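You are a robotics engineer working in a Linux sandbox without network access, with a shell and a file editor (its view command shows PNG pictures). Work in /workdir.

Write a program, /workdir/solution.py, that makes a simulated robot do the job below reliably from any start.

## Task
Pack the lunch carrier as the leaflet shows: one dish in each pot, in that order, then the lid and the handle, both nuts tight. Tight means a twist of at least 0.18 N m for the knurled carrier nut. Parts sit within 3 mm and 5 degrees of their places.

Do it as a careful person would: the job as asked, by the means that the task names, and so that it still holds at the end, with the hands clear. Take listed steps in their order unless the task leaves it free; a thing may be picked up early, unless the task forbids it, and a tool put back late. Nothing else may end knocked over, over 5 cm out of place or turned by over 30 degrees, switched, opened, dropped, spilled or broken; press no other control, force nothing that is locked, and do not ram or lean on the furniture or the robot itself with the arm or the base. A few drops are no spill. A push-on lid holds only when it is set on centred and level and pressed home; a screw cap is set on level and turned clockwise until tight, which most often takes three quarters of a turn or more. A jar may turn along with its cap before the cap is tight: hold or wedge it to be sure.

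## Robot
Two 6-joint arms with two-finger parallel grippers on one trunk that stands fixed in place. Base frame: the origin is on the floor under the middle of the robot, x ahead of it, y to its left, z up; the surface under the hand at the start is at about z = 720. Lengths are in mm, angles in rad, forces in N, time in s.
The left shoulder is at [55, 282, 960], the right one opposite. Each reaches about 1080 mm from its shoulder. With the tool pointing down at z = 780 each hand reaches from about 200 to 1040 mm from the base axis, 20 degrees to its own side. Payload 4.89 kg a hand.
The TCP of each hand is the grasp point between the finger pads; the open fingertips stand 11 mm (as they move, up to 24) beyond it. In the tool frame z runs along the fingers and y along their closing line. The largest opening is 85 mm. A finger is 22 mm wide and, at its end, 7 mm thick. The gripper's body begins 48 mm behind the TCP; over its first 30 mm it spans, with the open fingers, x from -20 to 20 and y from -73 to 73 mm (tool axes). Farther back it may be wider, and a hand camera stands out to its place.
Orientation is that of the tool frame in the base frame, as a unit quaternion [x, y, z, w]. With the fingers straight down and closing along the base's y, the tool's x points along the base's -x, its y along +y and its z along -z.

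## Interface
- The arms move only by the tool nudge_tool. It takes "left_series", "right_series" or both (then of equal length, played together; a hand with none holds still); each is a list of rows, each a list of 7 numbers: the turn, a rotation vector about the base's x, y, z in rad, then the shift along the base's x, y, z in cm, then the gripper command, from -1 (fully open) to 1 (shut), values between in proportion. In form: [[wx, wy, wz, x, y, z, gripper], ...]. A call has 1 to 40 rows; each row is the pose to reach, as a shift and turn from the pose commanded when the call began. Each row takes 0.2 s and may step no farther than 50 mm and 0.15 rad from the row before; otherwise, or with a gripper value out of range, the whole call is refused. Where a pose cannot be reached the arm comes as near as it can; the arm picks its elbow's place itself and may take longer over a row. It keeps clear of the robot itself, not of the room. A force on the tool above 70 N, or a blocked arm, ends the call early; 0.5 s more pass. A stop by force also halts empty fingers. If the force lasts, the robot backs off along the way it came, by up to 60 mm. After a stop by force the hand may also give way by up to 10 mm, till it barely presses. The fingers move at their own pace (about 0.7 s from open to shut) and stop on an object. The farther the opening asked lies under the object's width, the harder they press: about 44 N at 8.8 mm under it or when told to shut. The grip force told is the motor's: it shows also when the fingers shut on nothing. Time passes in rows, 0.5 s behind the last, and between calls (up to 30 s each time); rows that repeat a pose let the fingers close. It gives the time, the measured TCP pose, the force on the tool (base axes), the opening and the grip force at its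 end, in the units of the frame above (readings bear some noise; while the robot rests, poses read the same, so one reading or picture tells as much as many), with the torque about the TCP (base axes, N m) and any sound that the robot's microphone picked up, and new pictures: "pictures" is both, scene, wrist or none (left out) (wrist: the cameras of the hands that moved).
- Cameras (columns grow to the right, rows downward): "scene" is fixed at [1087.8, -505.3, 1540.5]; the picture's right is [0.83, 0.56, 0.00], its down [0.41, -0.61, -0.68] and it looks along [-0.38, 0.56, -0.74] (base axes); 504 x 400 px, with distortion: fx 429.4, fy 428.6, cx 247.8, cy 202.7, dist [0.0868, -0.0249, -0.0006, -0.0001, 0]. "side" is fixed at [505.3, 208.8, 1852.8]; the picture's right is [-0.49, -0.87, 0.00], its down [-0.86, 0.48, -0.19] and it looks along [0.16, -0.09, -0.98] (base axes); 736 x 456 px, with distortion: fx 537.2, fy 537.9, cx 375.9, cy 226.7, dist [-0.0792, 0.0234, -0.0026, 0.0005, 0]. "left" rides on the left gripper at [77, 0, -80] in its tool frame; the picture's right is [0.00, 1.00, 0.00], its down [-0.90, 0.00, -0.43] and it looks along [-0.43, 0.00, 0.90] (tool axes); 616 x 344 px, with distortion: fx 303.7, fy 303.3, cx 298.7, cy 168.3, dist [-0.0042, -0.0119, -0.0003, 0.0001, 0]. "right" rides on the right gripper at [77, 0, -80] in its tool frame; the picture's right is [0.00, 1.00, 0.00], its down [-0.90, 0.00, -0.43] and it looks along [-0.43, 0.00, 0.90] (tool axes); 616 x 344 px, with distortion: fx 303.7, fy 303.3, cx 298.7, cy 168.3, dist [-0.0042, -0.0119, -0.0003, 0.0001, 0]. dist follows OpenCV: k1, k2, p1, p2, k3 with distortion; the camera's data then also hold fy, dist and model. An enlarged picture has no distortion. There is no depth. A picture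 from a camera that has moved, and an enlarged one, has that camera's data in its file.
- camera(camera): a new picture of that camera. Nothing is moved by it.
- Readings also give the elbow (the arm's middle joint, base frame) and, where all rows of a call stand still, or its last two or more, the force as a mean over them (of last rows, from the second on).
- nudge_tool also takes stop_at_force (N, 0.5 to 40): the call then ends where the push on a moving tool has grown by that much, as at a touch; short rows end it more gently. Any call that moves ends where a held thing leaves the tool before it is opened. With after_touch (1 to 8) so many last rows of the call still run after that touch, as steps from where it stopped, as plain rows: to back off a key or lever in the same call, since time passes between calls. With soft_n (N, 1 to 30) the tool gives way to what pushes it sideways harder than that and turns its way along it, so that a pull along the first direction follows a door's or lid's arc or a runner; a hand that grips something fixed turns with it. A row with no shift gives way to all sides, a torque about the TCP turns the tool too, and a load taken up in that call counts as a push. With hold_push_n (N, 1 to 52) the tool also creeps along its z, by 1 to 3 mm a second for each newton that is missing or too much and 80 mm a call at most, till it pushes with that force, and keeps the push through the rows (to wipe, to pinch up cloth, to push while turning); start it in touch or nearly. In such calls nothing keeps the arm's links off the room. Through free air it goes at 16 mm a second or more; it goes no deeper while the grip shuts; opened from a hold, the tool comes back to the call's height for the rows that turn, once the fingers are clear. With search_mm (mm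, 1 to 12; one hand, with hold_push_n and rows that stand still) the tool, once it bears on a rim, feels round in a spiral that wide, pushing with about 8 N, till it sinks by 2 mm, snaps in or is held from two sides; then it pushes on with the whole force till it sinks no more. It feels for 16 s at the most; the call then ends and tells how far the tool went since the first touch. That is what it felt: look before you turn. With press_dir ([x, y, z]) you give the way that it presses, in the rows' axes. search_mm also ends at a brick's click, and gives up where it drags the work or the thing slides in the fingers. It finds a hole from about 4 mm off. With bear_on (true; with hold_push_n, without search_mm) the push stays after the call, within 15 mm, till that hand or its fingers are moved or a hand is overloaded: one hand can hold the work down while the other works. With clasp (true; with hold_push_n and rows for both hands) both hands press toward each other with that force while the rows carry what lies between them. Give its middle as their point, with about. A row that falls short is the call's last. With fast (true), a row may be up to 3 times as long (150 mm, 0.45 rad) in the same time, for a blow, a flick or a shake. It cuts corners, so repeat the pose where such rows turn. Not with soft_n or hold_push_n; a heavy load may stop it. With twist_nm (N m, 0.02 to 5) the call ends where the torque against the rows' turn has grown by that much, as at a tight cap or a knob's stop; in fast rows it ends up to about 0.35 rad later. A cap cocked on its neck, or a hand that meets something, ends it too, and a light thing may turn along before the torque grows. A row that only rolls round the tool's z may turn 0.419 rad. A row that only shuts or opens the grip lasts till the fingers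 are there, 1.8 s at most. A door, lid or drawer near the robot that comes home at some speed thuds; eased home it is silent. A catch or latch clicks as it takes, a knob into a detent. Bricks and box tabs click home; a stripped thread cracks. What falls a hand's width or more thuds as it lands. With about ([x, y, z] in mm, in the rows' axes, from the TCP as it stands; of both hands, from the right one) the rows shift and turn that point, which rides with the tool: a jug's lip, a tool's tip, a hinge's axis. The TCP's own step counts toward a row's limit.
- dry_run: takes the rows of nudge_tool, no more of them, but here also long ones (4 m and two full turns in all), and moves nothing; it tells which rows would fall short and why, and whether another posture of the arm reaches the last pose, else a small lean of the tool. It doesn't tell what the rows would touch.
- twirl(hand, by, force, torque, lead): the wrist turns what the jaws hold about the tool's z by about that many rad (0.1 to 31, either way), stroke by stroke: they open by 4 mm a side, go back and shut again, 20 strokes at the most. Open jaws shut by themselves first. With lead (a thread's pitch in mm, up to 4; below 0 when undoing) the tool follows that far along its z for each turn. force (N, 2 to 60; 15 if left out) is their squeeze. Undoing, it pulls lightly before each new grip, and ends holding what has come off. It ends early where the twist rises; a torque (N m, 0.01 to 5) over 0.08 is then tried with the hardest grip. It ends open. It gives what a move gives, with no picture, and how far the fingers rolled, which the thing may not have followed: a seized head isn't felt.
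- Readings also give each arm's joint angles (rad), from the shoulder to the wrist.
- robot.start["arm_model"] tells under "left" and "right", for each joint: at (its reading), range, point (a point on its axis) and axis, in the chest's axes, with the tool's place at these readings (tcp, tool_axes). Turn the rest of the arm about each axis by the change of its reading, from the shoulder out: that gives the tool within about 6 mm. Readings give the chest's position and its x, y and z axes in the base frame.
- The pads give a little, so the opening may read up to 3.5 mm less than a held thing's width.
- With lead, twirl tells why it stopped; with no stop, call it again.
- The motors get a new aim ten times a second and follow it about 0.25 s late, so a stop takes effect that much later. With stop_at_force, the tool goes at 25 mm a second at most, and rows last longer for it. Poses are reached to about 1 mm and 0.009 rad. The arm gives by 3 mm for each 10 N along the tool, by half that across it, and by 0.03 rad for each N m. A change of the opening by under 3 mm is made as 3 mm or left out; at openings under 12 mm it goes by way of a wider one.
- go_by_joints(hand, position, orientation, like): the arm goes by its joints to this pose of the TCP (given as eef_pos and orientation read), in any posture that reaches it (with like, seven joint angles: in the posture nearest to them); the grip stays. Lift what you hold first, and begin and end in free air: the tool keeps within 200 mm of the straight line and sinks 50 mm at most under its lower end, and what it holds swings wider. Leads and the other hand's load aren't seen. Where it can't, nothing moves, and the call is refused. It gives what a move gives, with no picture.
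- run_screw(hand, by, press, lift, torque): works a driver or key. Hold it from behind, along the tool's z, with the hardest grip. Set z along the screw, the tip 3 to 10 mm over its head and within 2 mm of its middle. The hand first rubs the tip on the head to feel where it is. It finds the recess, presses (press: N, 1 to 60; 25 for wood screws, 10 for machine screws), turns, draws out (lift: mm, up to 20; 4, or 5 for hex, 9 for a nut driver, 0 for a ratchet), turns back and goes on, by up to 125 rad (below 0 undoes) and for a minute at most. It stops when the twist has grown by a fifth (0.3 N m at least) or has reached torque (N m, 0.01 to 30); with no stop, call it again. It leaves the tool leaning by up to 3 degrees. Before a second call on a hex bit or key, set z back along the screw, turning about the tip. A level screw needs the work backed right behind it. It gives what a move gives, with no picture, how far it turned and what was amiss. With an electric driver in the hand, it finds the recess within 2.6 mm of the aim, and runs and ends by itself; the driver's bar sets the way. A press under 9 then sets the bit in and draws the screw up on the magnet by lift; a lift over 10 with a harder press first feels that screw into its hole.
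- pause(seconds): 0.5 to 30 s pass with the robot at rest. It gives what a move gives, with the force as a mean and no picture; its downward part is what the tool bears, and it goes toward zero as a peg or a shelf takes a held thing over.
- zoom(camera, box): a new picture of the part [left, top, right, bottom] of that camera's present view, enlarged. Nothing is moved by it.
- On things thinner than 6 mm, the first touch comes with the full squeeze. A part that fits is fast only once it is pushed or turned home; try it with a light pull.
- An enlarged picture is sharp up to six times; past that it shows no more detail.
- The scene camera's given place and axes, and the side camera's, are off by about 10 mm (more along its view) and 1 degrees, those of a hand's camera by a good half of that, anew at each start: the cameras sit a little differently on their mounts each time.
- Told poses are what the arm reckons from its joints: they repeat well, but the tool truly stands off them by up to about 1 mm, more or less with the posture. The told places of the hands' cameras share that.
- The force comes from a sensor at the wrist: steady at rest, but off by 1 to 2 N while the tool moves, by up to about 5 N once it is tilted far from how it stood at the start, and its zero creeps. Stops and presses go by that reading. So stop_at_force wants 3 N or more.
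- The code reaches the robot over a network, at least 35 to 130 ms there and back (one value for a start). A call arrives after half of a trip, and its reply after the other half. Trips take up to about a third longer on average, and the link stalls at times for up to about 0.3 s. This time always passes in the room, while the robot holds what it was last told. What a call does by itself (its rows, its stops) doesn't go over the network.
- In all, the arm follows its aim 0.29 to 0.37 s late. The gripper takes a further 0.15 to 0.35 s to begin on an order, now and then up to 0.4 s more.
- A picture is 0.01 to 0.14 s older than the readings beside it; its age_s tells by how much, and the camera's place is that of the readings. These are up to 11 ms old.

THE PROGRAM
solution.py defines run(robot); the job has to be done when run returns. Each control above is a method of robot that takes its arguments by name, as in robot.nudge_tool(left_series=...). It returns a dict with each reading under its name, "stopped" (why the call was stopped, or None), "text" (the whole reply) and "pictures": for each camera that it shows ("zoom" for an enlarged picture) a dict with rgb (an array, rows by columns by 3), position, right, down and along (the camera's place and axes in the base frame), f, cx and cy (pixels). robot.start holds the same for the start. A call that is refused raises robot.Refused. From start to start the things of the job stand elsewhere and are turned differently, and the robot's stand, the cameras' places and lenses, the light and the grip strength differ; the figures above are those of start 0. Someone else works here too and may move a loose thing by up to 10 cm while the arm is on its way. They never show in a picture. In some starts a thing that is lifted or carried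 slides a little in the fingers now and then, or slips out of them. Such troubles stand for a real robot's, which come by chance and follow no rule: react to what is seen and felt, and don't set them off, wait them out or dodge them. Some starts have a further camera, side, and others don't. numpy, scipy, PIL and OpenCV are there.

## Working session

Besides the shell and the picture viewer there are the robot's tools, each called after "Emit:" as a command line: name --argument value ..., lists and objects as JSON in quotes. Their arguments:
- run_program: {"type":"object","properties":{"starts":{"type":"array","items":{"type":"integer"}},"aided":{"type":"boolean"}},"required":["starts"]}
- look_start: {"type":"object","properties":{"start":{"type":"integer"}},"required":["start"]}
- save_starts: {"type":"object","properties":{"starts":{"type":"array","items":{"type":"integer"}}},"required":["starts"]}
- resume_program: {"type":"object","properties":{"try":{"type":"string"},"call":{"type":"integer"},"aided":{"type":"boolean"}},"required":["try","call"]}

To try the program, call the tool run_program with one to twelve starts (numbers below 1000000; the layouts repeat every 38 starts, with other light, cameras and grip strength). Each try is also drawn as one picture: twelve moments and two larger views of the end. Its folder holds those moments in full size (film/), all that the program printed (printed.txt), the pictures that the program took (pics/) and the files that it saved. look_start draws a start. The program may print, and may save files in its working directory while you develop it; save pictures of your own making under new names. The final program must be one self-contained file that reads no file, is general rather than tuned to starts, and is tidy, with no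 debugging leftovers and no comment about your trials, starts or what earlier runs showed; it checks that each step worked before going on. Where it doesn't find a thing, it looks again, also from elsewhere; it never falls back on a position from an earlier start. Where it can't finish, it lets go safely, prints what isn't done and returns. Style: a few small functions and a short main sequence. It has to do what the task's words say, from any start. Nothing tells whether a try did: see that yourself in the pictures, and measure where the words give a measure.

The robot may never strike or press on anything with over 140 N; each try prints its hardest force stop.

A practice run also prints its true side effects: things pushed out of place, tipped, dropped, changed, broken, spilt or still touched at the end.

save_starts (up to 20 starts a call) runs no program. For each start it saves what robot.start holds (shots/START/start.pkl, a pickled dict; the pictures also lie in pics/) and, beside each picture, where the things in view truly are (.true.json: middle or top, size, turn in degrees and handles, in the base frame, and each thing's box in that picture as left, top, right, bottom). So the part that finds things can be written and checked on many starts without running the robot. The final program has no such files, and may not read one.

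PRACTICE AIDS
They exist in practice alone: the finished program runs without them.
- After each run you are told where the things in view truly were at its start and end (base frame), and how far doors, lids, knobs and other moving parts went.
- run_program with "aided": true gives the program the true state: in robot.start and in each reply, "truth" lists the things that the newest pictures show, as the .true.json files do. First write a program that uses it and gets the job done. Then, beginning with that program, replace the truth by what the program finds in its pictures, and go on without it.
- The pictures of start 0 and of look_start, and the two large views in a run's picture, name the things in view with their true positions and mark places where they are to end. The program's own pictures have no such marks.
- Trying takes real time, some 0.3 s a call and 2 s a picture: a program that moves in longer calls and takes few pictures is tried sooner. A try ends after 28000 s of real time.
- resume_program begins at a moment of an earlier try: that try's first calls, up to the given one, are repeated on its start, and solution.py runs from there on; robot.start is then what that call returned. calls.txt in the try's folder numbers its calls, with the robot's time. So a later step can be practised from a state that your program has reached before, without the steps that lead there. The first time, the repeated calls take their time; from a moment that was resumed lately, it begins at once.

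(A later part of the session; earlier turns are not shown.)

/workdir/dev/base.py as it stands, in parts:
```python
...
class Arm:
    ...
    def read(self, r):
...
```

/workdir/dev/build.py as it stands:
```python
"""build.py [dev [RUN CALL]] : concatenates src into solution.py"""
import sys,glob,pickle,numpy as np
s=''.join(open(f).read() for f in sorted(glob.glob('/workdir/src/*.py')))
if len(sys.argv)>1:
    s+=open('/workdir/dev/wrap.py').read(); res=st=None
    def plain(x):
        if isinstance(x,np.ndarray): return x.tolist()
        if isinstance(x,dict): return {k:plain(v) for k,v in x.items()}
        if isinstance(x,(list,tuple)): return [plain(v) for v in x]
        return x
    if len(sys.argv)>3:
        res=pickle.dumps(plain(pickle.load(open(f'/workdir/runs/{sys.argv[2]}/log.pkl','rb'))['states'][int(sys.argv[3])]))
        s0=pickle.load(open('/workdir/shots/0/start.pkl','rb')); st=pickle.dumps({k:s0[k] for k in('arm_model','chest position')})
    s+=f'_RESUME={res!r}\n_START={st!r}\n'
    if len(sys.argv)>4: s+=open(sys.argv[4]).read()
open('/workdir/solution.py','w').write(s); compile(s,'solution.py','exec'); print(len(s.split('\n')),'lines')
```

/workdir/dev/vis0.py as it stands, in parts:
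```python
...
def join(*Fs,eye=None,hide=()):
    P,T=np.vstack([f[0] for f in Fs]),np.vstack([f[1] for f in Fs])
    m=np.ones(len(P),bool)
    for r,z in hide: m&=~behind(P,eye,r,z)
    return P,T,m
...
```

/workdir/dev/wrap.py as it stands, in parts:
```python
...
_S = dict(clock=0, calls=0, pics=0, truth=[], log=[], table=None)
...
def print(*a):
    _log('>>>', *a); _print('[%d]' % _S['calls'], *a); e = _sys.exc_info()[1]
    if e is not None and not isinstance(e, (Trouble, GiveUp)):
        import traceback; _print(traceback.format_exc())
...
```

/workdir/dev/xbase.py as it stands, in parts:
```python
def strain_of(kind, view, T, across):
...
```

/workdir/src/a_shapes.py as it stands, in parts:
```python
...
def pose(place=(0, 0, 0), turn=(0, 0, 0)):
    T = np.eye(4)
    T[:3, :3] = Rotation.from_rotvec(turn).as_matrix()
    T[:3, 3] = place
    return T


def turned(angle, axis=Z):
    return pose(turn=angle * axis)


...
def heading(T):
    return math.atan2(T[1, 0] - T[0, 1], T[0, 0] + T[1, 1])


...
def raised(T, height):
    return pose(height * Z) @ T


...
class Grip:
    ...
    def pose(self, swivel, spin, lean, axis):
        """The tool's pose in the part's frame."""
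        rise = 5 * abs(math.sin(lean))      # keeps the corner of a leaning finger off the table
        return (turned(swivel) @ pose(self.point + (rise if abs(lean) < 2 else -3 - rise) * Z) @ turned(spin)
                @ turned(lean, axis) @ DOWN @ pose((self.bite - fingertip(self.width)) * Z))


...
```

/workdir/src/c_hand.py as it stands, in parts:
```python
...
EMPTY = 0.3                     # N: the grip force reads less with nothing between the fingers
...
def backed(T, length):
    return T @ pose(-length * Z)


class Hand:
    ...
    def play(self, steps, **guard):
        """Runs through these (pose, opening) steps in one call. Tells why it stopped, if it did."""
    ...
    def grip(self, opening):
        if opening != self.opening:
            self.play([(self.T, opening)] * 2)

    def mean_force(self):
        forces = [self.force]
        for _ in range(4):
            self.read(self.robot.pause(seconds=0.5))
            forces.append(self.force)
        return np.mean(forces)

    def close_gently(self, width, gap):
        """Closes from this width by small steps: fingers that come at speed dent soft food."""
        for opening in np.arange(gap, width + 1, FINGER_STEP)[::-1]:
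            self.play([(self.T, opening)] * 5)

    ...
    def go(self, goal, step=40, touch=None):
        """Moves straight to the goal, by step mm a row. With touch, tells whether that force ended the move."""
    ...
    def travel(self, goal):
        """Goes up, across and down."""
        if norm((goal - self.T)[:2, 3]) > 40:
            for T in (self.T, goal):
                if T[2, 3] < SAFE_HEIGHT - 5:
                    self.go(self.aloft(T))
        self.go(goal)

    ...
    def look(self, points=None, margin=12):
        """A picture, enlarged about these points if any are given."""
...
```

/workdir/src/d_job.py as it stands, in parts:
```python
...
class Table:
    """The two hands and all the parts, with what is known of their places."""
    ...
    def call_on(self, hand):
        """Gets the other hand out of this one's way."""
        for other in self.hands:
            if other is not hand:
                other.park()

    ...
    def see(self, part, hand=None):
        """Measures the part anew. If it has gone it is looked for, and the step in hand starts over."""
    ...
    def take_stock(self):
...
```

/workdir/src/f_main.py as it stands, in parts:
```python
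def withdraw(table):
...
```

View /workdir/o75.png

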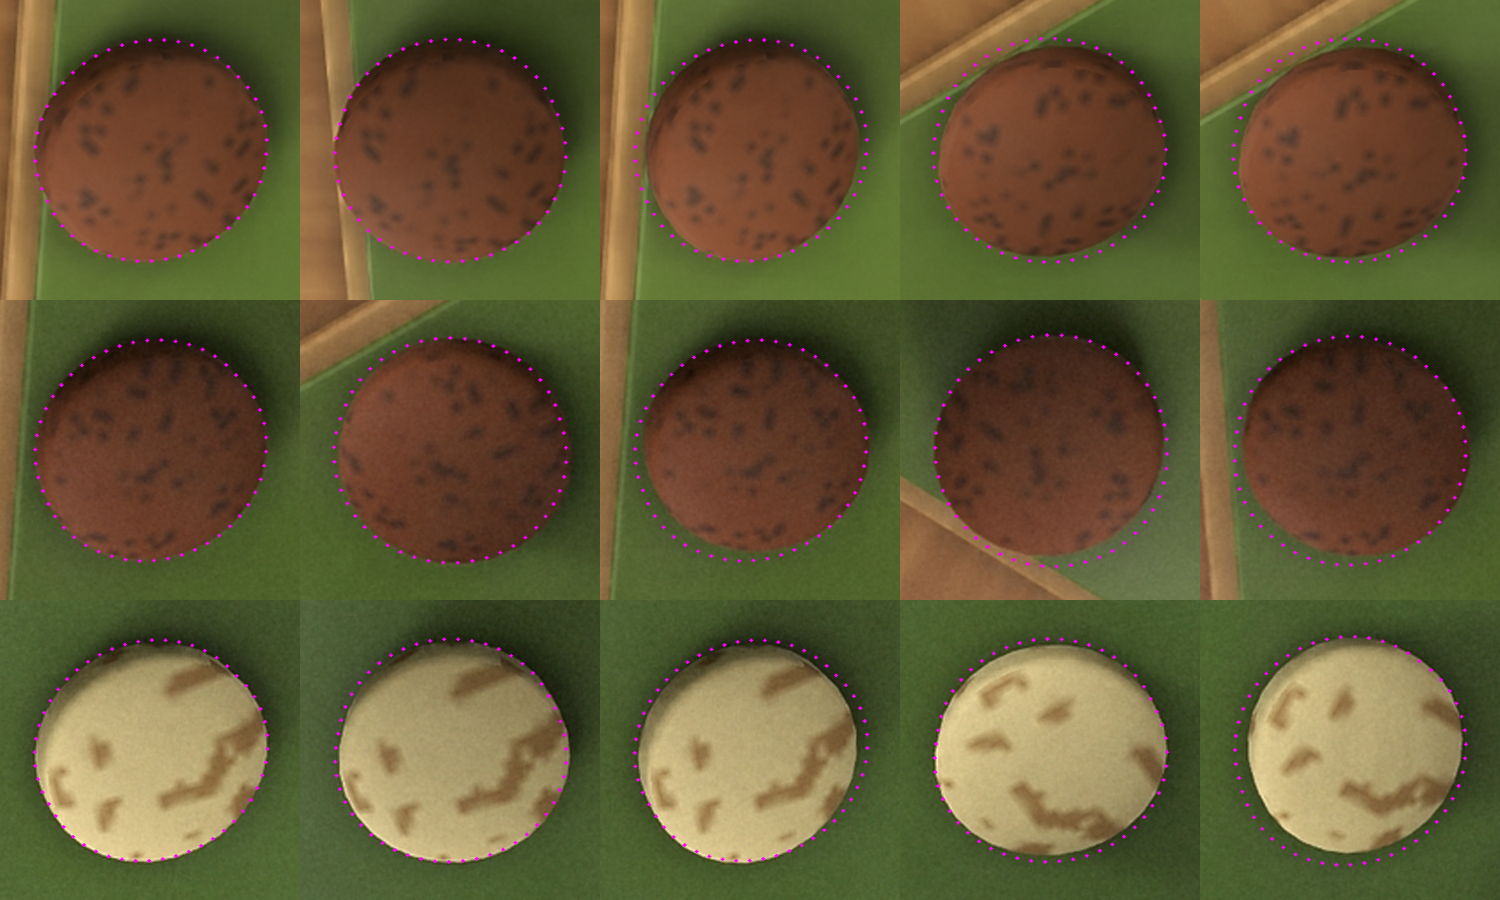

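```bash
cd /workdir && cat dev/xbase.py; cat dev/x15.py | head -40; grep -h "release nut" runs/047*/log.txt | awk '{print $NF}' | tr '\n' ' '; ls -la --time-style=full-iso runs/04[0-4]*/printed.txt runs/047*/printed.txt | awk '{print $7,$9}'; head -c 1500 runs/03[5-6]*/printed.txt
```

```text
def strain_of(kind, view, T, across):
    p = np.zeros(4); R = turned(math.atan2(across[1], across[0]) - heading(T))
    def M(p): return pose((p[0], p[1], 0)) @ T @ R @ np.diag([1 + p[2] / kind.grip.width, 1 + p[3] / kind.grip.width, 1, 1])
    res = []
    for d in (0, -2.5, -5, -7.5):
      for dy in (0, 1.5, -1.5):
        p = np.array([*(dy * across[:2]), d, 0.])
        for reach in (8, 5, 4, 3, 2) if kind is not DISHES[3] else (5, 4, 3, 2):
            pts, px, nn, w = trace(kind, M(p), view); off, st = nearest_edges(kind, view, px, nn, reach)
            tg, w = px + off[:, None] * nn, np.sqrt(w * np.minimum(st / .08, 1))
            p = least_squares(lambda q: w * np.sum((view.project(apply(M(q), pts)) - tg) * nn, 1), p, loss='soft_l1').x
        res.append((match(kind, [view], M(p), 1.2), p))
    return max(res, key=lambda r: r[0])[1]
class Lab:
    def __init__(s, robot, index, side, place):
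        s.robot = robot; s.table = Table(robot); s.table.take_stock(); s.hand = s.table.hands[side == 'right']; s.side = side
        s.part = s.table.dishes[index]; s.kind = s.part.kind; s.at = s.hand.T; s.hand.opening = s.hand.width
        if place is not None: s.part.T = pose(place); s.zero = 0; s.zero = s.dent(); print('zero', s.zero)
    def dent(s):
        v = s.hand.look(s.part.points); p = strain_of(s.kind, v, s.part.T, s.hand.T[:3, 1])
        s.part.T = pose((p[0], p[1], 0)) @ s.part.T
        return round(-p[2] - s.zero, 1)
    def forces(s, n=4):
        f = []
        for _ in range(n): s.hand.read(s.robot.pause(seconds=0.5)); f.append(s.hand.force)
        return np.mean(f)
    def goto(s, index, lean=0):
        hand, table = s.hand, s.table; s.part = part = table.dishes[index]; s.kind = kind = part.kind
        hand.grip(kind.grip.wide); hand.go(raised(hand.T, 40), step=10); hand.go(hand.aloft(hand.T)); hand.grip(85)
        table.see(part, hand); part.T = part.T @ turned(-heading(part.T)); s.at = part.T @ kind.grip.pose(0, 0, lean, Y)
        hand.grip(kind.grip.wide); hand.travel(raised(s.at, 40)); hand.go(s.at, step=4, touch=4); s.zero = 0; s.zero = s.dent()
        print(kind.name, part.T[:3, 3], 'tilt', tilt(part.T), 'zero', s.zero, 'stretch', hand.stretch(s.at))
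    def wedge(s, gap, hs, limit=5, at=None):
        hand, robot = s.hand, s.robot; at = s.at if at is None else at; W = s.kind.grip.width
        hand.go(raised(at, hs[0] + 3), step=5); hand.play([(hand.T, gap)] * 4); f0 = np.array(robot.pause(seconds=0.5)[s.side + '_wrist_force']); out = []
        for h in hs:
            st = hand.play([(raised(at, h), gap)] * 3); r = robot.pause(seconds=0.5); hand.read(r); f = r[s.side + '_wrist_force'] - f0
            out.append('%.1f:%.1f/%.1f%s' % (h, f[2], hand.force, '!' if st else ''))
            if f[2] > limit: break
        print('wedge', gap, hand.width, ' '.join(out))
    def shake(s):
        hand = s.hand; at = hand.T; out = [s.forces()]
        hand.go(raised(at, 15), step=5); out.append(s.forces(2))
        for d in ((0, 0, 60), (-160, 0, 60), (-160, 0, 220), (-160, 0, 60), (0, 0, 60), (0, 0, 15)):
            if hand.force > 0.15: hand.go(pose(d) @ at)
        out.append(s.forces()); print('   shake', np.round(out, 1), 'slide', s.slide())
        if out[-1] < 0.2: hand.grip(s.kind.grip.wide)
        hand.go(at, step=2, touch=4)
    def slide(s):
        part = s.part; T0 = part.T; v = s.hand.look(); guess = s.hand.T @ inv(s.at) @ T0
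        T = fit(s.kind, [v], align(s.kind, [v], guess, 24), free=(0, 0, 0, 1, 1, 1)); e = v.eye[:3, 3]; m = apply(guess, s.kind.middle)
        return (e + unit(apply(T, s.kind.middle) - e) * norm(m - e) - m).round(1)
    def off(s):
        s.hand.play([(s.hand.T, s.kind.grip.wide)] * 4); s.hand.go(s.at, step=3); print('   dent', s.dent(), s.part.T[:3, 3])
    def trials(s, seqs, count, floor=8):
        hand, W0 = s.hand, s.kind.grip.width; W = W0; res = {}
        for k in range(count):
            name = list(seqs)[k % len(seqs)]; flags = ''
            for w in seqs[name]: flags += '!' if hand.play([(s.at, W + w)] * 3) else ''
            f = s.forces(3); w = hand.width - W
            hand.play([(s.at, W0 + 14)] * 4); out = '%.1f/%.1f%s' % (-w, f, flags)
            if flags or f < 1.5:
                d = s.dent()
                if d - (W0 - W) > 0.5: out += '(%.1f)' % (d - (W0 - W)); W = W0 - d
            res.setdefault(name, []).append(out)
            if W < W0 - floor: break
        for name in res: print(name, ' '.join(res[name]))
        print('W', W)
    def centre(s):
        hand, W = s.hand, s.kind.grip.width
        hand.play([(s.at, W + 4)] * 3); hand.play([(s.at, W - 0.3)] * 3); hand.play([(s.at, W + 8)] * 3)
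        across = s.at[:3, 1]; s.part.T = pose(across * ((s.at - s.part.T)[:3, 3] @ across)) @ s.part.T
    def scissor(s, gap, beta, top, out_by=1, deep=4, limit=6.5):
        hand, robot = s.hand, s.robot; R = s.kind.grip.width / 2; c = math.sqrt(R * R - gap * gap / 4); F = s.part.T
        xm = math.copysign(c + out_by - 11 * math.cos(beta), beta); b = abs(beta)
        def P(zm, be=beta, pivot=None):
            T = pose((xm, 0, zm)) @ turned(beta, Y) @ DOWN @ pose(-fingertip(gap) * Z)
            return F @ pose(top * Z) @ turned(be - beta, Y) @ pose(-top * Z) @ T
        z0 = top + 3 + 11 * math.sin(b); z1 = deep + 11 * math.sin(b)
        hand.go(raised(s.at, 26), step=8); hand.go(P(z0 + 4), step=8); hand.play([(hand.T, gap)] * 4); f0 = np.array(robot.pause(seconds=0.5)[s.side + '_wrist_force']); out = []
        def step(T, tag):
            st = hand.play([(T, gap)] * 3); r = robot.pause(seconds=0.5); hand.read(r); f = r[s.side + '_wrist_force'] - f0
            out.append('%s:%.1f/%.1f%s' % (tag, f[2], hand.force, '!' if st else '')); return f[2] > limit
        for zm in np.arange(z0 - 4, z1 - 0.1, -1.8):
            if step(P(zm), '%.0f' % (zm + abs(xm) * math.tan(b))): break
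        else:
            for be in np.linspace(beta, 0, 7)[1:]: step(P(zm, be), 'r%.1f' % be)
            T = P(zm, 0); tipz = (inv(F) @ T)[2, 3] - fingertip(gap)
            for d in np.linspace(0, tipz - 5, 4)[1:]: step(raised(T, -d), 'd%.0f' % (tipz - d))
        print('scissor', gap, beta, hand.width, ' '.join(out))
    def quick(s, seqs, count, floor=7):
        hand, W0 = s.hand, s.kind.grip.width; W = W0; res = {}
        for k in range(count):
            name = list(seqs)[k % len(seqs)]; flags = ''
            for w in seqs[name]: flags += '!' if hand.play([(s.at, W + w)] * 2) else ''
            f = s.forces(2); w = hand.width - W; out = '%.1f/%.1f%s' % (-w, f, flags)
            if flags or f < 1.5 or k == count - 1:
                hand.play([(s.at, W0 + 14)] * 4); d = s.dent()
                if d - (W0 - W) > 0.5: out += '(%.1f)' % (d - (W0 - W)); W = W0 - d
            res.setdefault(name, []).append(out)
            if W < W0 - floor: break
        for name in res: print(name, ' '.join(res[name]))
        print('W', W)
    def height(s, local):
        kind, T, view = s.kind, s.hand.T @ local, s.hand.look(apply(s.hand.T @ local, s.kind.points), 14)
        def M(p): return pose((0, p[0], p[1])) @ T @ np.diag([1, 1 + p[2] / kind.grip.width, 1, 1])
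        res = []
        for dz in (0, -4, -8):
            p = np.array([0, dz, s.hand.width - kind.grip.width])
            for reach in (5, 4, 3, 2):
                pts, px, nn, w = trace(kind, M(p), view); off, st = nearest_edges(kind, view, px, nn, reach)
                tg, w = px + off[:, None] * nn, np.sqrt(w * np.minimum(st / .08, 1))
                p = least_squares(lambda q: w * np.sum((view.project(apply(M(q), pts)) - tg) * nn, 1), p, loss='soft_l1').x
            res.append((match(kind, [view], M(p), 1.2), p))
        return max(res, key=lambda r: r[0])[1][1]
    def carry(s, tag):
        hand, at = s.hand, s.hand.T; local = inv(at) @ s.part.T; f0 = s.forces(4); w = hand.width; z = [s.height(local)]; f = []
        hand.play([(raised(at, h), hand.opening) for h in (4, 8, 12, 12, 12)]); z.append(s.height(local)); f.append(s.forces(2))
        if f[-1] > 0.2:
            for d in ((0, 0, 60), (-160, 0, 60), (-160, 0, 220), (-160, 0, 60), (0, 0, 60), (0, 0, 12)):
                try: hand.go(pose(d) @ at)
                except Trouble: pass
            f.append(s.forces(4)); z.append(s.height(local))
        if f[-1] < 0.2: hand.grip(s.kind.grip.wide)
        hand.go(at, step=2, touch=4); hand.play([(hand.T, s.kind.grip.wide)] * 4); hand.go(s.at, step=3)
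        print(s.kind.name, tag, 'w %.1f F %.2f' % (w, f0), np.round(f, 2), 'slide', np.round(np.array(z[1:]) - z[0], 1), 'dent', s.dent(), s.part.T[:2, 3])
        return f[-1] > 0.2 or len(f) == 1
def _run(robot):
    table = Table(robot); table.take_stock(); patty = table.dishes[1]; hand = table.hands[1]
    def report(tag, part):
        hand.look(part.points); print(tag, 'w', hand.width, 'F %.2f' % hand.mean_force(), _err(part.kind, part.T))
    for part, lean in [(table.dishes[0], 0)] * 3:
        try:
            table.see(part, hand); start = part.T @ turned(-heading(part.T))
            pick(table, hand, part, part.kind.grip.pose(0, 0, lean, Y), start); report('lean %.2f %s' % (lean, part.kind.name), part)
            set_down(hand, part, part.home); release(hand)
        except Trouble as t: print('TROUBLE', t); let_go(table)
16.9 16.3 19.2 19.4 17.9 18.1 16.6 17.6 17.3 17.1 20.8 20.3 18.0 19.1 20.2 20.6 16.8 17.2 19.7 20.5 17.3 20.9 01:29:11.628326568 runs/040_start196/printed.txt
02:16:53.504415054 runs/041_start196/printed.txt
02:25:43.152431430 runs/042_start196/printed.txt
02:31:32.272442224 runs/043_start196/printed.txt
02:39:42.712457388 runs/044_start196/printed.txt
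18:25:46.458907874 runs/047_start276/printed.txt
18:28:48.994915573 runs/047_start278/printed.txt
16:54:29.926676883 runs/047_start279/printed.txt
18:25:17.666906659 runs/047_start280/printed.txt
18:26:34.262909890 runs/047_start288/printed.txt
18:18:16.758888906 runs/047_start289/printed.txt
18:14:22.010879005 runs/047_start290/printed.txt
18:29:28.062917221 runs/047_start292/printed.txt
18:09:32.554866796 runs/047_start293/printed.txt
18:26:31.470909772 runs/047_start294/printed.txt
18:33:55.914928518 runs/047_start295/printed.txt
18:20:54.142895544 runs/047_start300/printed.txt
==> runs/035_start191/printed.txt <==
[1] zero 0.0
[5] ramp 1 1 60.0 60.0
[8] ramp 1.4 1 60.0 60.0
[11] ramp 1.7 1 60.0 57.3
[14] ramp 2.5 1 60.0 57.3
[17] ramp 1 4 60.0 60.0
[20] ramp 2 8 60.0 56.8
[23] ramp 4 12 60.0 56.8
[26] ramp 5 12 60.0 54.1
[29] ramp 7.3 20 60.0 54.1
[39] calls of 0.8 [60.0, 60.0, 60.0, 56.8, 56.8, 56.8, 54.1, 54.1, 54.1]
[72] wedge 52 18.0(17.8):0.2/0.0 16.5(16.2):0.2/0.2 15.0(15.3):0.0/0.1 13.5(13.3):0.4/0.1 12.0(12.5):0.1/0.0 10.5(10.3):0.3/0.1 9.0(8.6):1.0/0.0 7.5(7.8):0.3/0.1 6.0(5.7):0.6/0.2 4.5(4.8):0.4/0.1 3.0(2.9):0.7/1.0 1.5(1.6):0.1/0.8 0.0(0.3):2.2/1.4
[75] dent 0.3
[108] wedge 51 18.0(17.7):0.1/0.1 16.5(16.7):0.9/0.0 15.0(15.6):0.6/0.2 13.5(12.9):0.2/0.0 12.0(12.2):0.2/0.2 10.5(11.1):0.2/0.1 9.0(8.8):0.0/0.5 7.5(6.6):1.4/1.3 6.0(6.0):1.8/1.4 4.5(4.3):1.8/1.8 3.0(3.5):2.3/2.0 1.5(1.8):3.0/3.0 0.0(-0.3):4.4/4.1
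[111] dent 0.2
[111] END 547 s

==> runs/036_start191/printed.txt <==
[1] zero 0.0
[16] wedge 51.5 52.5 12.0:0.6/0.0 8.0:0.4/0.7 4.0:1.5/1.4 2.0:2.4/1.9 0.0:2.8/2.8 -1.5:1.7/2.9
[34]    shake [2.9 2.4 2.5] slide [ 1.6 -0.7  1.3]
[38]    dent 0.3 [ 745.08 -406.6   733.1 ]
[50] flan [ 726.77 -311.85  733.85] tilt 0.0 zero 0.9 stretch 564.3765804612428
[77] wedge 52.5 52.8 16.5:0.0/0.1 15.0:0.4/0.1 13.5:1.0/0.1 12.0:1.9/0.6 10.5:1.9/0.3 9.0:3.9/0.7 7.5:5.0/1.8 6.0:0.7/0.2 4.5:0.2/0.4 3.0:0.4/0.7 1.5:0.3/0.6 0.0:0.3/0.8
[80]    dent -0.1 [ 726.44 -313.06  733.85]
[95] wedge 50 49.9 16.5:0.4/0.0 15.0:0.5/0.0 13.5:1.4/0.5 12.0:2.5/0.5 10.5:4.4/0.4 9.0:7.4/1.7
[98]    dent 0.0 [ 726.29 -314.18  733.85]
[111] wedge 47.5 47.2 16.5:0.6/0.1 15.0:1.0/0.0 13.5:1.5/0.2 12.0:2.3/0.0 10.5:5.6/1.0
[114]    dent -0.0 [ 727.09 -314.49  733.85]
[127] sauce tub [ 806.43 -286.31  732.94] tilt 2.580956827951785e-08 zero 1.0 stretch 648.4451032757191
[156] wedge 48 48.0 18.0:0.0/0.2 16.5:0.0/0.1 15.0:0.1/0.1 13.5:1.1/1.5 12.0:1.3/1.1 10.5:1.0/0.7 9.0:0.6/0.2 7.5:0.5/0.7 6.0:0.8/0.7 4.5:0.6/0.9 3.0:0.5/0.4 1.5:0.5/0.3 0.0:0.0/0.5
[159]    dent -0.1 [ 806.63 -287.3   732.94]
[188] wedge 47.2 47.7 18.0:0.1/0.0 16.5:0.5/0.1 15.0:1.0/0.1 13.5:3.5/2.2 12.0:3.0/3.7 10.5:3.0/4.1 9.0:3.6/3.5 7.5:3.3/3.8 6.0:3.6/2.7 4.5:3.3/3.4 3.0:3.6/2.9 1.5:3.5/3.1 0.0:2.9/2.8
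[191]    dent 0.1 [ 806.01 -287.04  732.94]
[191] END 628 s
```

```bash
cd /workdir && grep -h "PACK" runs/047_start292/log.txt | head -3; grep -h "PACK" runs/047_start279/log.txt | head -3; cat > dev/x17.py <<'EOF'

exec(open_xbase) if False else None
def _ready(table, part, hand, spin):
    with suppress(Trouble): table.see(part, hand)
    T = part.T @ turned(spin - heading(part.T)); at = T @ part.grip.pose(0, 0, 0, Y)
    hand.grip(part.grip.loose); hand.travel(backed(at, 40)); return T, at
def _fz(hand): return _S['last'][hand.side + '_wrist_force'][2]
def _fine(table, part, hand, spin, gap, hs):
    T, at = _ready(table, part, hand, spin); hand.go(backed(at, 18), step=4); hand.close_gently(part.grip.width, gap)
    hand.robot.pause(seconds=0.5); f0 = _fz(hand); out = []
    for h in hs:
        st = hand.play([(backed(at, h), gap)] * 2); a = (_fz(hand) - f0, hand.force)
        hand.read(hand.robot.pause(seconds=1.0)); out.append('%.1f:%.1f,%.1f/%.1f,%.1f@%.1f%s' % (h, a[0], _fz(hand) - f0, a[1], hand.force, hand.width, '!' if st else ''))
        if _fz(hand) - f0 > 5.5: break
    print('FINE', part.kind.name, gap, 'z %.1f' % T[2, 3], ' '.join(out)); _lift(table, part, hand, T)
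def _lift(table, part, hand, T, tag=''):
    low = hand.T; f1 = hand.mean_force(); hand.go(raised(low, 12), step=4); f = hand.mean_force()
    if f > EMPTY: hand.go(low, step=3, touch=3)
    hand.grip(part.grip.loose); hand.go(backed(hand.T, 50)); v = hand.look(part.points)
    p = strain_of(part.kind, v, T, hand.T[:3, 1]); print('   ', tag, 'table %.2f air %.2f dent %.1f other %.1f' % (f1, f, -p[2], -p[3]))
def _slow(table, part, hand, spin, gap, step, end=0):
    T, at = _ready(table, part, hand, spin); hand.go(backed(at, 18), step=4); hand.close_gently(part.grip.width, gap)
    hand.robot.pause(seconds=0.5); f0 = _fz(hand); hand.go(backed(at, end), step=step); fz = _fz(hand) - f0
    _lift(table, part, hand, T, 'SLOW %s gap %.1f step %.1f end %.1f spin %.1f fz %.1f' % (part.kind.name, gap, step, end, spin, fz))
def _run(robot):
    table = Table(robot); table.take_stock(); hand = table.hands[1]; table.call_on(hand); corn, patty = table.dishes[:2]
    _fine(table, patty, hand, 0, 51.2, np.arange(12, -2.1, -1.5))
    for spin in (0, 0.4, 0.8): _slow(table, patty, hand, spin, 51.2, 0.4)
    _slow(table, patty, hand, 0, 51.2, 1.5, 3)
    for spin in (0.8, 0.4, 0): _slow(table, patty, hand, spin, 51.2, 1.5)
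    withdraw(table)
EOF
sed -i '/open_xbase/d' dev/x17.py; (sed -n '1,13p' dev/xbase.py; cat dev/x17.py) > /tmp/x.py; head -16 /tmp/x.py | tail -5
```

```text
[ 100   153 p43] PACK pot
[ 139   222 p53] PACK corn cake
[ 185   293 p63] PACK pot
[ 106   182 p45] PACK pot
[ 145   249 p55] PACK corn cake
            p = least_squares(lambda q: w * np.sum((view.project(apply(M(q), pts)) - tg) * nn, 1), p, loss='soft_l1').x
        res.append((match(kind, [view], M(p), 1.2), p))

def _ready(table, part, hand, spin):
    with suppress(Trouble): table.see(part, hand)
```

```bash
cd /workdir && cp /tmp/x.py dev/x17.py && python dev/build.py dev 047_start292 100 dev/x17.py
```

```text
1541 lines
```

Emit:
resume_program --try "047_start292" --call 100

```text
start 292: the program crashed; ended at 210 s after 46 calls; force stops 0; side effects: none; picture: runs/048_start292/film.png
truly, at the start (base frame, mm): lunch carrier frame middle [762.0, 26.0, 816.0], turned -89.0 degrees; carrier pot middle [828.0, 220.0, 749.0], turned -117.0 degrees; thick corn cake middle [589.0, -338.0, 740.0], turned -68.0 degrees; carrier pot middle [623.0, 218.0, 749.0], turned 79.0 degrees; pork patty middle [758.0, -385.0, 745.0], turned -41.0 degrees; carrier pot middle [859.0, 434.0, 748.0], turned -108.0 degrees; green sauce tub middle [678.0, -284.0, 745.0], turned 122.0 degrees; carrier pot middle [621.0, 413.0, 749.0], turned -53.0 degrees; little caramel flan middle [669.0, -366.0, 744.0], turned -89.0 degrees; carrier lid middle [643.0, -142.0, 744.0], turned -89.0 degrees; carrier handle middle [627.0, 23.0, 760.0], turned -89.0 degrees; knurled carrier nut middle [782.0, -168.0, 738.0], turned -57.0 degrees; knurled carrier nut middle [825.0, -237.0, 738.0], turned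 36.0 degrees; green serving mat middle [718.0, -320.0, 732.0], turned -89.0 degrees; lunch board middle [712.0, 25.0, 725.0], turned -89.0 degrees
truly, at the end (base frame, mm): lunch carrier frame middle [762.0, 26.0, 816.0], turned -89.0 degrees; carrier pot middle [828.0, 220.0, 749.0], turned -117.0 degrees; thick corn cake middle [589.0, -338.0, 740.0], turned -68.0 degrees; carrier pot middle [623.0, 218.0, 749.0], turned 79.0 degrees; pork patty middle [757.0, -383.0, 745.0], turned -44.0 degrees; carrier pot middle [859.0, 434.0, 748.0], turned -108.0 degrees; green sauce tub middle [678.0, -284.0, 745.0], turned 122.0 degrees; carrier pot middle [621.0, 413.0, 749.0], turned -53.0 degrees; little caramel flan middle [669.0, -366.0, 744.0], turned -89.0 degrees; carrier lid middle [643.0, -142.0, 744.0], turned -89.0 degrees; carrier handle middle [627.0, 23.0, 760.0], turned -89.0 degrees; knurled carrier nut middle [782.0, -168.0, 738.0], turned -57.0 degrees; knurled carrier nut middle [825.0, -237.0, 738.0], turned 36.0 degrees; green serving mat middle [718.0, -320.0, 732.0], turned -89.0 degrees; lunch board middle [712.0, 25.0, 725.0], turned -89.0 degrees; small yellow t-shirt middle [1188.0, -444.0, 741.0], its own corners (two of the hem, then the upper outer ends) [[1127.0, -523.0, 722.0], [1177.0, -508.0, 742.0], [1282.0, -523.0, 723.0], [1151.0, -351.0, 721.0]], the middle of its top edge [1275.0, -473.0, 728.0], 26% lying open
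[31] FINE pork patty 51.2 z 733.9 12.0:0.3,0.3/0.1,0.1@51.2 10.5:0.2,0.4/0.0,0.2@51.2 9.0:-0.1,0.1/0.0,0.0@51.2 7.5:0.3,0.3/0.0,0.0@51.2 6.0:0.0,-0.2/0.0,0.0@51.2 4.5:1.0,0.4/0.6,0.4@51.6 3.0:1.0,0.9/0.9,0.3@51.6 1.5:1.2,1.0/1.5,1.9@51.6 0.0:0.3,0.4/2.3,2.6@51.6 -1.5:1.8,2.0/2.3,2.5@51.6
[44] END 210 s
Traceback (most recent call last):
  File "solution.py", line 1492, in run
    try: _run(_Spy(robot))
         ~~~~^^^^^^^^^^^^^
  File "solution.py", line 1536, in _run
    _fine(table, patty, hand, 0, 51.2, np.arange(12, -2.1, -1.5))
    ~~~~~^^^^^^^^^^^^^^^^^^^^^^^^^^^^^^^^^^^^^^^^^^^^^^^^^^^^^^^^
  File "solution.py", line 1524, in _fine
    print('FINE', part.kind.name, gap, 'z %.1f' % T[2, 3], ' '.join(out)); _lift(table, part, hand, T)
                                                                           ~~~~~^^^^^^^^^^^^^^^^^^^^^^
  File "solution.py", line 1529, in _lift
    p = strain_of(part.kind, v, T, hand.T[:3, 1]); print('   ', tag, 'table %.2f air %.2f dent %.1f other %.1f' % (f1, f, -p[2], -p[3]))
                                                                                                                           ~^^^
TypeError: 'NoneType' object is not subscriptable

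Traceback (most recent call last):
  File "solution.py", line 1492, in run
    try: _run(_Spy(robot))
         ~~~~^^^^^^^^^^^^^
  File "solution.py", line 1536, in _run
    _fine(table, patty, hand, 0, 51.2, np.arange(12, -2.1, -1.5))
    ~~~~~^^^^^^^^^^^^^^^^^^^^^^^^^^^^^^^^^^^^^^^^^^^^^^^^^^^^^^^^
  File "solution.py", line 1524, in _fine
    print('FINE', part.kind.name, gap, 'z %.1f' % T[2, 3], ' '.join(out)); _lift(table, part, hand, T)
                                                                           ~~~~~^^^^^^^^^^^^^^^^^^^^^^
  File "solution.py", line 1529, in _lift
    p = strain_of(part.kind, v, T, hand.T[:3, 1]); print('   ', tag, 'table %.2f air %.2f dent %.1f other %.1f' % (f1, f, -p[2], -p[3]))
                                                                                                                           ~^^^
TypeError: 'NoneType' object is not subscriptable
```

```bash
cd /workdir && sed -i '13a\    return max(res, key=lambda r: r[0])[1]' dev/x17.py && sed -n 10,17p dev/x17.py | cut -c1-100 && python dev/build.py dev 047_start292 100 dev/x17.py
```

```text
            pts, px, nn, w = trace(kind, M(p), view); off, st = nearest_edges(kind, view, px, nn, re
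            tg, w = px + off[:, None] * nn, np.sqrt(w * np.minimum(st / .08, 1))
            p = least_squares(lambda q: w * np.sum((view.project(apply(M(q), pts)) - tg) * nn, 1), p
        res.append((match(kind, [view], M(p), 1.2), p))
    return max(res, key=lambda r: r[0])[1]

def _ready(table, part, hand, spin):
    with suppress(Trouble): table.see(part, hand)
1542 lines
```

Emit:
resume_program --try "047_start292" --call 100

```text
start 292: the program ran to its end; ended at 484 s after 230 calls; force stops 0; side effects: none; picture: runs/049_start292/film.png
truly, at the start (base frame, mm): lunch carrier frame middle [762.0, 26.0, 816.0], turned -89.0 degrees; carrier pot middle [828.0, 220.0, 749.0], turned -117.0 degrees; thick corn cake middle [589.0, -338.0, 740.0], turned -68.0 degrees; carrier pot middle [623.0, 218.0, 749.0], turned 79.0 degrees; pork patty middle [758.0, -385.0, 745.0], turned -41.0 degrees; carrier pot middle [859.0, 434.0, 748.0], turned -108.0 degrees; green sauce tub middle [678.0, -284.0, 745.0], turned 122.0 degrees; carrier pot middle [621.0, 413.0, 749.0], turned -53.0 degrees; little caramel flan middle [669.0, -366.0, 744.0], turned -89.0 degrees; carrier lid middle [643.0, -142.0, 744.0], turned -89.0 degrees; carrier handle middle [627.0, 23.0, 760.0], turned -89.0 degrees; knurled carrier nut middle [782.0, -168.0, 738.0], turned -57.0 degrees; knurled carrier nut middle [825.0, -237.0, 738.0], turned 36.0 degrees; green serving mat middle [718.0, -320.0, 732.0], turned -89.0 degrees; lunch board middle [712.0, 25.0, 725.0], turned -89.0 degrees
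truly, at the end (base frame, mm): lunch carrier frame middle [762.0, 26.0, 816.0], turned -89.0 degrees; carrier pot middle [828.0, 220.0, 749.0], turned -117.0 degrees; thick corn cake middle [589.0, -338.0, 740.0], turned -68.0 degrees; carrier pot middle [623.0, 218.0, 749.0], turned 79.0 degrees; pork patty middle [755.0, -382.0, 745.0], turned -44.0 degrees; carrier pot middle [859.0, 434.0, 748.0], turned -108.0 degrees; green sauce tub middle [678.0, -284.0, 745.0], turned 122.0 degrees; carrier pot middle [621.0, 413.0, 749.0], turned -53.0 degrees; little caramel flan middle [669.0, -366.0, 744.0], turned -89.0 degrees; carrier lid middle [643.0, -142.0, 744.0], turned -89.0 degrees; carrier handle middle [627.0, 23.0, 760.0], turned -89.0 degrees; knurled carrier nut middle [782.0, -168.0, 738.0], turned -57.0 degrees; knurled carrier nut middle [825.0, -237.0, 738.0], turned 36.0 degrees; green serving mat middle [719.0, -320.0, 732.0], turned -89.0 degrees
[31] FINE pork patty 51.2 z 734.6 12.0:-0.1,0.0/0.0,0.1@51.2 10.5:0.1,0.3/0.1,0.1@51.2 9.0:0.2,0.2/0.1,0.1@51.2 7.5:0.3,0.3/0.2,0.2@51.2 6.0:0.4,0.2/0.2,0.3@51.2 4.5:0.9,0.5/0.9,0.6@51.6 3.0:0.8,0.7/1.2,0.9@51.6 1.5:1.1,0.9/1.4,1.8@51.6 0.0:1.3,1.2/2.0,2.0@51.6 -1.5:2.1,0.3/2.3,2.8@51.6
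[44]      table 2.28 air 2.26 dent 0.6 other 0.4
[71]     SLOW pork patty gap 51.2 step 0.4 end 0.0 spin 0.0 fz 2.8 table 2.18 air 2.00 dent 0.3 other 0.2
[98]     SLOW pork patty gap 51.2 step 0.4 end 0.0 spin 0.4 fz 1.5 table 1.68 air 1.20 dent 0.2 other 0.3
[125]     SLOW pork patty gap 51.2 step 0.4 end 0.0 spin 0.8 fz 3.0 table 2.36 air 2.40 dent -0.1 other 0.4
[149]     SLOW pork patty gap 51.2 step 1.5 end 3.0 spin 0.0 fz 1.6 table 0.98 air 0.06 dent 0.2 other 0.1
[174]     SLOW pork patty gap 51.2 step 1.5 end 0.0 spin 0.8 fz 3.4 table 5.56 air 5.26 dent -0.0 other 0.4
[199]     SLOW pork patty gap 51.2 step 1.5 end 0.0 spin 0.4 fz 2.4 table 2.10 air 1.60 dent 0.2 other 0.3
[224]     SLOW pork patty gap 51.2 step 1.5 end 0.0 spin 0.0 fz 1.7 table 1.72 air 1.32 dent 0.2 other 0.0
[228] END 484 s
```

```bash
cd /workdir; for s in 295 300 293 276 290 288; do echo == $s; awk '/PACK pork/{f=1} f{print} /PACK pot/{if(f&&n++>=0)exit}' runs/047_start$s/log.txt | grep -v "see pot\|carrier\|>>>\|PACK" | sed 's/stopped in //; s/ hand): the force on the tool change[d ]*/F/; s/pork patty//' | awk '/ see /{s=$0; next} {if(s&&/stop|pinch/)print s; s=""; print}' | cut -c1-6,18-150; done
```

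```text
== 295
[ 235 PLAN  1 ('right', array([-0.07, -0.32, -0.  ]), array([-0.  ,  0.  , -0.52])) 2.5s
[ 248  see  right match 0.97 [ 554.8 -374.7  728.6] yaw 3.4 tilt 19.3 0.1s
[ 255    stop right row 8 (rightF[543.3, -372.3, 761.6] [-0.6, 0.0, 0.9] 51.2 []
[ 261    pinch  opening 60.0 width 60.0 forces [0.06] short 9.1 calls 11
[ 272 PLAN  1 ('right', array([-0.06, -0.33,  1.05]), array([-0.  , -0.  ,  0.79])) 2.4s
[ 284  see  right match 0.96 [ 554.5 -374.7  728.8] yaw 67.2 tilt 18.1 0.1s
[ 291    stop right row 14 (rightF[546.2, -372.3, 754.1] [-0.5, 0.0, 0.2] 51.2 []
[ 297    pinch  opening 60.0 width 60.0 forces [0.1] short 2.2 calls 11
[ 308 PLAN  1 ('left', array([-0.07, -0.32, -1.05]), array([-0.  , -0.  ,  0.79])) 2.4s
[ 316     stop left  [470.9, -273.0, 986.7] [0.9, 19.7, 1.3] 84.8 ['left hand out of reach, approached as far as the arm can: row 2 (row 2:
[ 325  PLAN  1 ('right', array([-0.14, -0.18,  0.24]), array([ 0.07,  0.07, -0.78])) 2.6s
[ 337   see  right match 0.96 [ 556.1 -375.1  727.8] yaw 9.7 tilt 26.5 0.1s
[ 344     stop right row 7 (rightF[541.7, -374.8, 762.1] [-0.4, -0.8, 0.5] 50.0 []
[ 350     pinch  opening 60.0 width 60.0 forces [0.04] short 11.0 calls 11
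[ 361  PLAN  1 ('right', array([ 0.06, -0.39,  1.6 ]), array([-0.  , -0.  ,  0.53])) 2.7s
[ 373   see  right match 0.97 [ 554.2 -374.9  728. ] yaw 91.8 tilt 19.5 0.1s
[ 380     stop right row 6 (rightF[542.2, -374.0, 763.1] [-0.2, -0.2, 0.7] 50.0 []
[ 386     pinch  opening 60.0 width 60.0 forces [0.06] short 11.4 calls 11
[ 397  PLAN  1 ('right', array([-0.08, -0.33, -0.26]), array([-0.  , -0.  , -0.52])) 2.5s
[ 409   see  right match 0.96 [ 555.  -374.9  728.2] yaw -15.2 tilt 21.0 0.1s
[ 416     stop right row 10 (rightF[543.5, -374.6, 758.4] [-0.2, -0.2, 0.5] 50.4 []
[ 422     pinch  opening 60.0 width 60.0 forces [0.02] short 7.1 calls 11
[ 433  PLAN  1 ('left', array([-0.07, -0.31,  0.79]), array([-0.  , -0.  , -0.78])) 2.6s
[ 441     stop left  [471.4, -273.5, 986.6] [0.4, 20.4, 1.0] 84.8 ['left hand out of reach, approached as far as the arm can: row 2 (row 2:
[ 450  PLAN  1 ('right', array([-0.  , -0.38, -1.03]), array([-0.  , -0.  ,  0.79])) 2.3s
[ 462   see  right match 0.97 [ 554.8 -374.   727.9] yaw -72.4 tilt 20.1 0.1s
[ 469     stop right row 9 (rightF[543.2, -373.6, 759.2] [0.0, 0.4, 0.3] 50.0 []
[ 475     pinch  opening 60.0 width 60.0 forces [0.06] short 8.4 calls 11
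[ 486  PLAN  1 ('right', array([ 0.05, -0.46, -0.5 ]), array([-0.  , -0.  , -2.09])) 2.2s
[ 498   see  right match 0.96 [ 555.2 -373.   728.3] yaw -44.3 tilt 21.9 0.1s
[ 505     stop right row 12 (rightF[543.7, -373.3, 756.0] [0.3, 0.3, 0.5] 50.4 []
[ 510     pinch  opening 50.4 width 50.4 forces [1.42] short 4.3 calls 10
[ 515     load [' 0.99', 'frame 0.86'] w 50.4 1.6 d [ 0. -0.  0.] [-0. -0.  0.] frame d [0.77 0.5 ] | [755.9  -6.  916.3] yaw -119.9 tilt 0
[ 519     release  [ 0.22 -0.48 45.96] gf 1.4
== 300
[ 221 PLAN  1 ('right', array([ 0.4 , -0.06, -0.02]), array([ 0.07, -0.07,  0.82])) 1.4s
[ 234  see  right match 0.99 [ 646.8 -350.4  728.7] yaw 0.7 tilt 23.0 0.1s
[ 241    stop right row 13 (rightF[646.1, -360.8, 753.9] [-0.4, 0.4, 0.2] 51.6 []
[ 248    pinch  opening 60.0 width 59.7 forces [1.12] short -10.3 calls 12
[ 261 PLAN  1 ('right', array([ 0.25,  0.14, -2.07]), array([ 0.15, -0.14,  0.82])) 1.4s
[ 273  see  right match 0.99 [ 647.  -349.5  728.6] yaw -148.6 tilt 23.7 0.1s
[ 280    stop right row 12 (rightF[649.4, -359.2, 757.8] [0.2, 0.5, -0.5] 51.3 []
[ 287    pinch  opening 60.0 width 60.0 forces [1.1] short -6.9 calls 12
[ 300 PLAN  1 ('right', array([ 0.24, -0.05,  2.08]), array([ 0.18, -0.09, -2.06])) 1.4s
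[ 312  see  right match 0.97 [ 645.8 -349.6  728.7] yaw 106.2 tilt 23.1 0.1s
[ 319    stop right row 12 (rightF[646.6, -359.6, 757.3] [0.4, 0.2, -0.1] 50.4 []
[ 320    stop right row 2 (right hand): the held thing left the tool; [646.7, -359.6, 762.3] [0.1, 0.1, -0.7] 50.4 []
[ 326    pinch  opening 60.0 width 59.1 forces [0.04] short 3.6 calls 12
[ 339  PLAN  1 ('right', array([ 0.37, -0.06, -0.28]), array([ 0.09, -0.05,  1.09])) 1.5s
[ 351   see  right match 0.99 [ 648.  -350.3  728.1] yaw -15.1 tilt 22.3 0.1s
[ 358     stop right row 10 (rightF[646.8, -361.7, 757.2] [0.2, -0.3, -0.5] 50.7 []
[ 365     pinch  opening 60.0 width 59.7 forces [0.98] short -6.1 calls 12
[ 378  PLAN  1 ('right', array([0.34, 0.11, 0.8 ]), array([ 0.09, -0.05, -2.06])) 1.2s
[ 390   see  right match 0.99 [ 647.5 -350.1  728.7] yaw 45.6 tilt 23.0 0.1s
[ 397     stop right row 8 (rightF[649.8, -362.8, 761.5] [0.0, -0.1, 0.0] 50.1 []
[ 404     pinch  opening 60.0 width 60.0 forces [0.66] short -2.3 calls 12
[ 417  PLAN  1 ('right', array([ 0.23, -0.06, -1.06]), array([ 0.18, -0.09,  1.08])) 1.4s
[ 429   see  right match 0.99 [ 646.7 -350.6  728.5] yaw -61.9 tilt 22.5 0.1s
[ 436     stop right row 12 (rightF[645.9, -360.0, 758.7] [0.6, -0.2, -0.3] 50.4 []
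[ 441     pinch  opening 50.4 width 50.4 forces [1.08] short 5.2 calls 10
[ 446     load [' 0.99', 'frame 0.90'] w 50.4 1.8 d [ 0. -0. -0.] [-0.  0.  0.] frame d [-0.04 -0.03] | [813.1 102.1 917.5] yaw 61.7 tilt 0
[ 450     release  [ 0.6   0.12 46.17] gf 1.9
== 293
[ 230 PLAN  1 ('right', array([-0. , -0.1,  0. ]), array([ 0.07, -0.07,  0.77])) 1.2s
[ 243  see  right match 0.93 [ 924.8 -235.8  730.1] yaw -6.6 tilt 0.0 0.1s
[ 250    stop right row 13 (rightF[923.1, -235.9, 759.5] [-0.7, -1.2, 0.1] 51.1 []
[ 256    pinch  opening 60.0 width 60.0 forces [0.06] short 4.5 calls 11
[ 269 PLAN  1 ('right', array([ 0.14, -0.14,  0.79]), array([ 0.17, -0.1 ,  1.03])) 1.0s
[ 281  see  right match 0.95 [ 924.7 -235.5  729.7] yaw 41.8 tilt 0.0 0.1s
[ 288    stop right row 13 (rightF[922.4, -237.6, 759.4] [-0.4, -1.2, 0.4] 51.1 []
[ 294    pinch  opening 60.0 width 60.0 forces [0.02] short 4.0 calls 11
[ 307 PLAN  1 ('right', array([0.1 , 0.  , 1.57]), array([ 0.09, -0.05,  1.03])) 1.0s
[ 319  see  right match 0.98 [ 925.  -235.5  730. ] yaw 80.8 tilt 0.0 0.1s
[ 326    stop right row 11 (rightF[924.9, -237.3, 762.3] [-0.2, -0.3, -0.4] 50.4 []
[ 331    pinch  opening 50.8 width 50.4 forces [1.4] short 6.4 calls 10
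[ 336    load [' 1.00', 'frame 0.84'] w 50.4 1.1 d [ 0. -0.  0.] [-0.  0. -0.] frame d [-0.1   0.36] | [856.   46.1 915.5] yaw 59.1 tilt 3.
[ 340    release  [-0.29  0.04 45.54] gf 1.8
== 276
[ 222 PLAN  1 ('right', array([-0.01, -0.13,  0.  ]), array([0.  , 0.  , 0.52])) 3.5s
[ 235  see  right match 1.00 [ 595.1 -316.8  732.5] yaw 0.0 tilt 5.7 0.1s
[ 242    stop right row 13 (rightF[592.6, -316.7, 759.8] [-0.6, 0.0, 0.1] 51.1 []
[ 248    pinch  opening 60.0 width 59.8 forces [0.02] short 2.8 calls 11
[ 259 PLAN  1 ('right', array([-0.  , -0.11,  1.05]), array([ 0.  ,  0.  , -0.52])) 3.3s
[ 271  see  right match 1.00 [ 595.5 -316.8  732. ] yaw 60.4 tilt 6.8 0.1s
[ 283    pinch  opening 51.2 width 51.4 forces [1.66] short -0.5 calls 10
[ 288    load [' 0.99', 'frame 0.89'] w 51.4 1.0 d [0. 0. 0.] [ 0. -0. -0.] frame d [-0.   -0.18] | [756.   -6.8 915. ] yaw -30.1 tilt 0.2 
[ 292    release  [ 0.01  0.19 45.68] gf 1.5
== 290
[ 224 PLAN  1 ('right', array([-0.,  0.,  0.]), array([-0. ,  0. ,  0.4])) 1.2s
[ 237  see  right match 0.88 [ 854.8 -396.2  734.9] yaw -0.8 tilt 0.0 0.1s
[ 244    stop right row 8 (rightF[854.6, -395.7, 769.6] [0.3, -0.4, 1.0] 51.1 []
[ 250    pinch  opening 60.0 width 60.1 forces [0.04] short 9.6 calls 11
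[ 263 PLAN  1 ('right', array([-0.  ,  0.  ,  1.05]), array([ 0.  ,  0.  , -0.65])) 1.3s
[ 275  see  right match 0.99 [ 854.8 -395.6  735.1] yaw 56.4 tilt 0.0 0.1s
[ 289    pinch  opening 60.0 width 59.0 forces [1.02] short -10.6 calls 12
[ 302 PLAN  1 ('right', array([-0.  ,  0.  , -0.79]), array([-0. ,  0. ,  0.4])) 1.3s
[ 314  see  right match 0.97 [ 854.4 -395.6  735.3] yaw -45.8 tilt 0.0 0.1s
[ 321    stop right row 12 (rightF[854.5, -395.5, 764.4] [0.8, 0.1, 0.2] 50.8 []
[ 328    pinch  opening 60.0 width 59.8 forces [1.08] short -8.0 calls 12
[ 341  PLAN  1 ('right', array([-0. , -0.1,  0. ]), array([ 0.08, -0.06,  0.93])) 1.0s
[ 353   see  right match 1.00 [ 854.5 -395.2  734.6] yaw -0.7 tilt 0.0 0.1s
[ 360     stop right row 13 (rightF[852.3, -395.0, 761.9] [0.5, -0.4, 1.7] 50.0 []
[ 365     pinch  opening 50.4 width 50.4 forces [1.76] short 1.4 calls 10
[ 370     load [' 1.00', 'frame 0.91'] w 50.4 2.1 d [0. 0. 0.] [ 0. -0. -0.] frame d [-0.39  0.22] | [827.1  23.6 916.5] yaw 52.8 tilt 0.3 
[ 374     release  [ 0.25 -0.24 47.48] gf 2.1
== 288
[ 220 PLAN  1 ('right', array([-0., -0.,  0.]), array([ 0.  , -0.  , -0.51])) 1.5s
[ 233  see  right match 0.99 [ 753.  -326.   734.3] yaw -17.0 tilt 0.0 0.1s
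[ 240    stop right row 12 (rightF[752.6, -326.1, 763.7] [0.4, 0.3, 0.6] 51.2 []
[ 246    pinch  opening 60.0 width 60.0 forces [0.02] short 4.4 calls 11
[ 259 PLAN  1 ('right', array([-0.  , -0.  ,  1.05]), array([-0.  , -0.  ,  1.06])) 1.4s
[ 271  see  right match 0.99 [ 752.8 -326.   734.2] yaw 56.9 tilt 0.0 0.1s
[ 283    pinch  opening 51.2 width 51.6 forces [1.4] short -0.1 calls 10
[ 288    load [' 1.00', 'frame 0.85'] w 51.6 1.3 d [-0. -0.  0.] [ 0.  0. -0.] frame d [-0.28  0.01] | [792.   63.1 916.2] yaw 60.3 tilt 0.
[ 292    release  [ 0.14  0.2  45.86] gf 1.5
```

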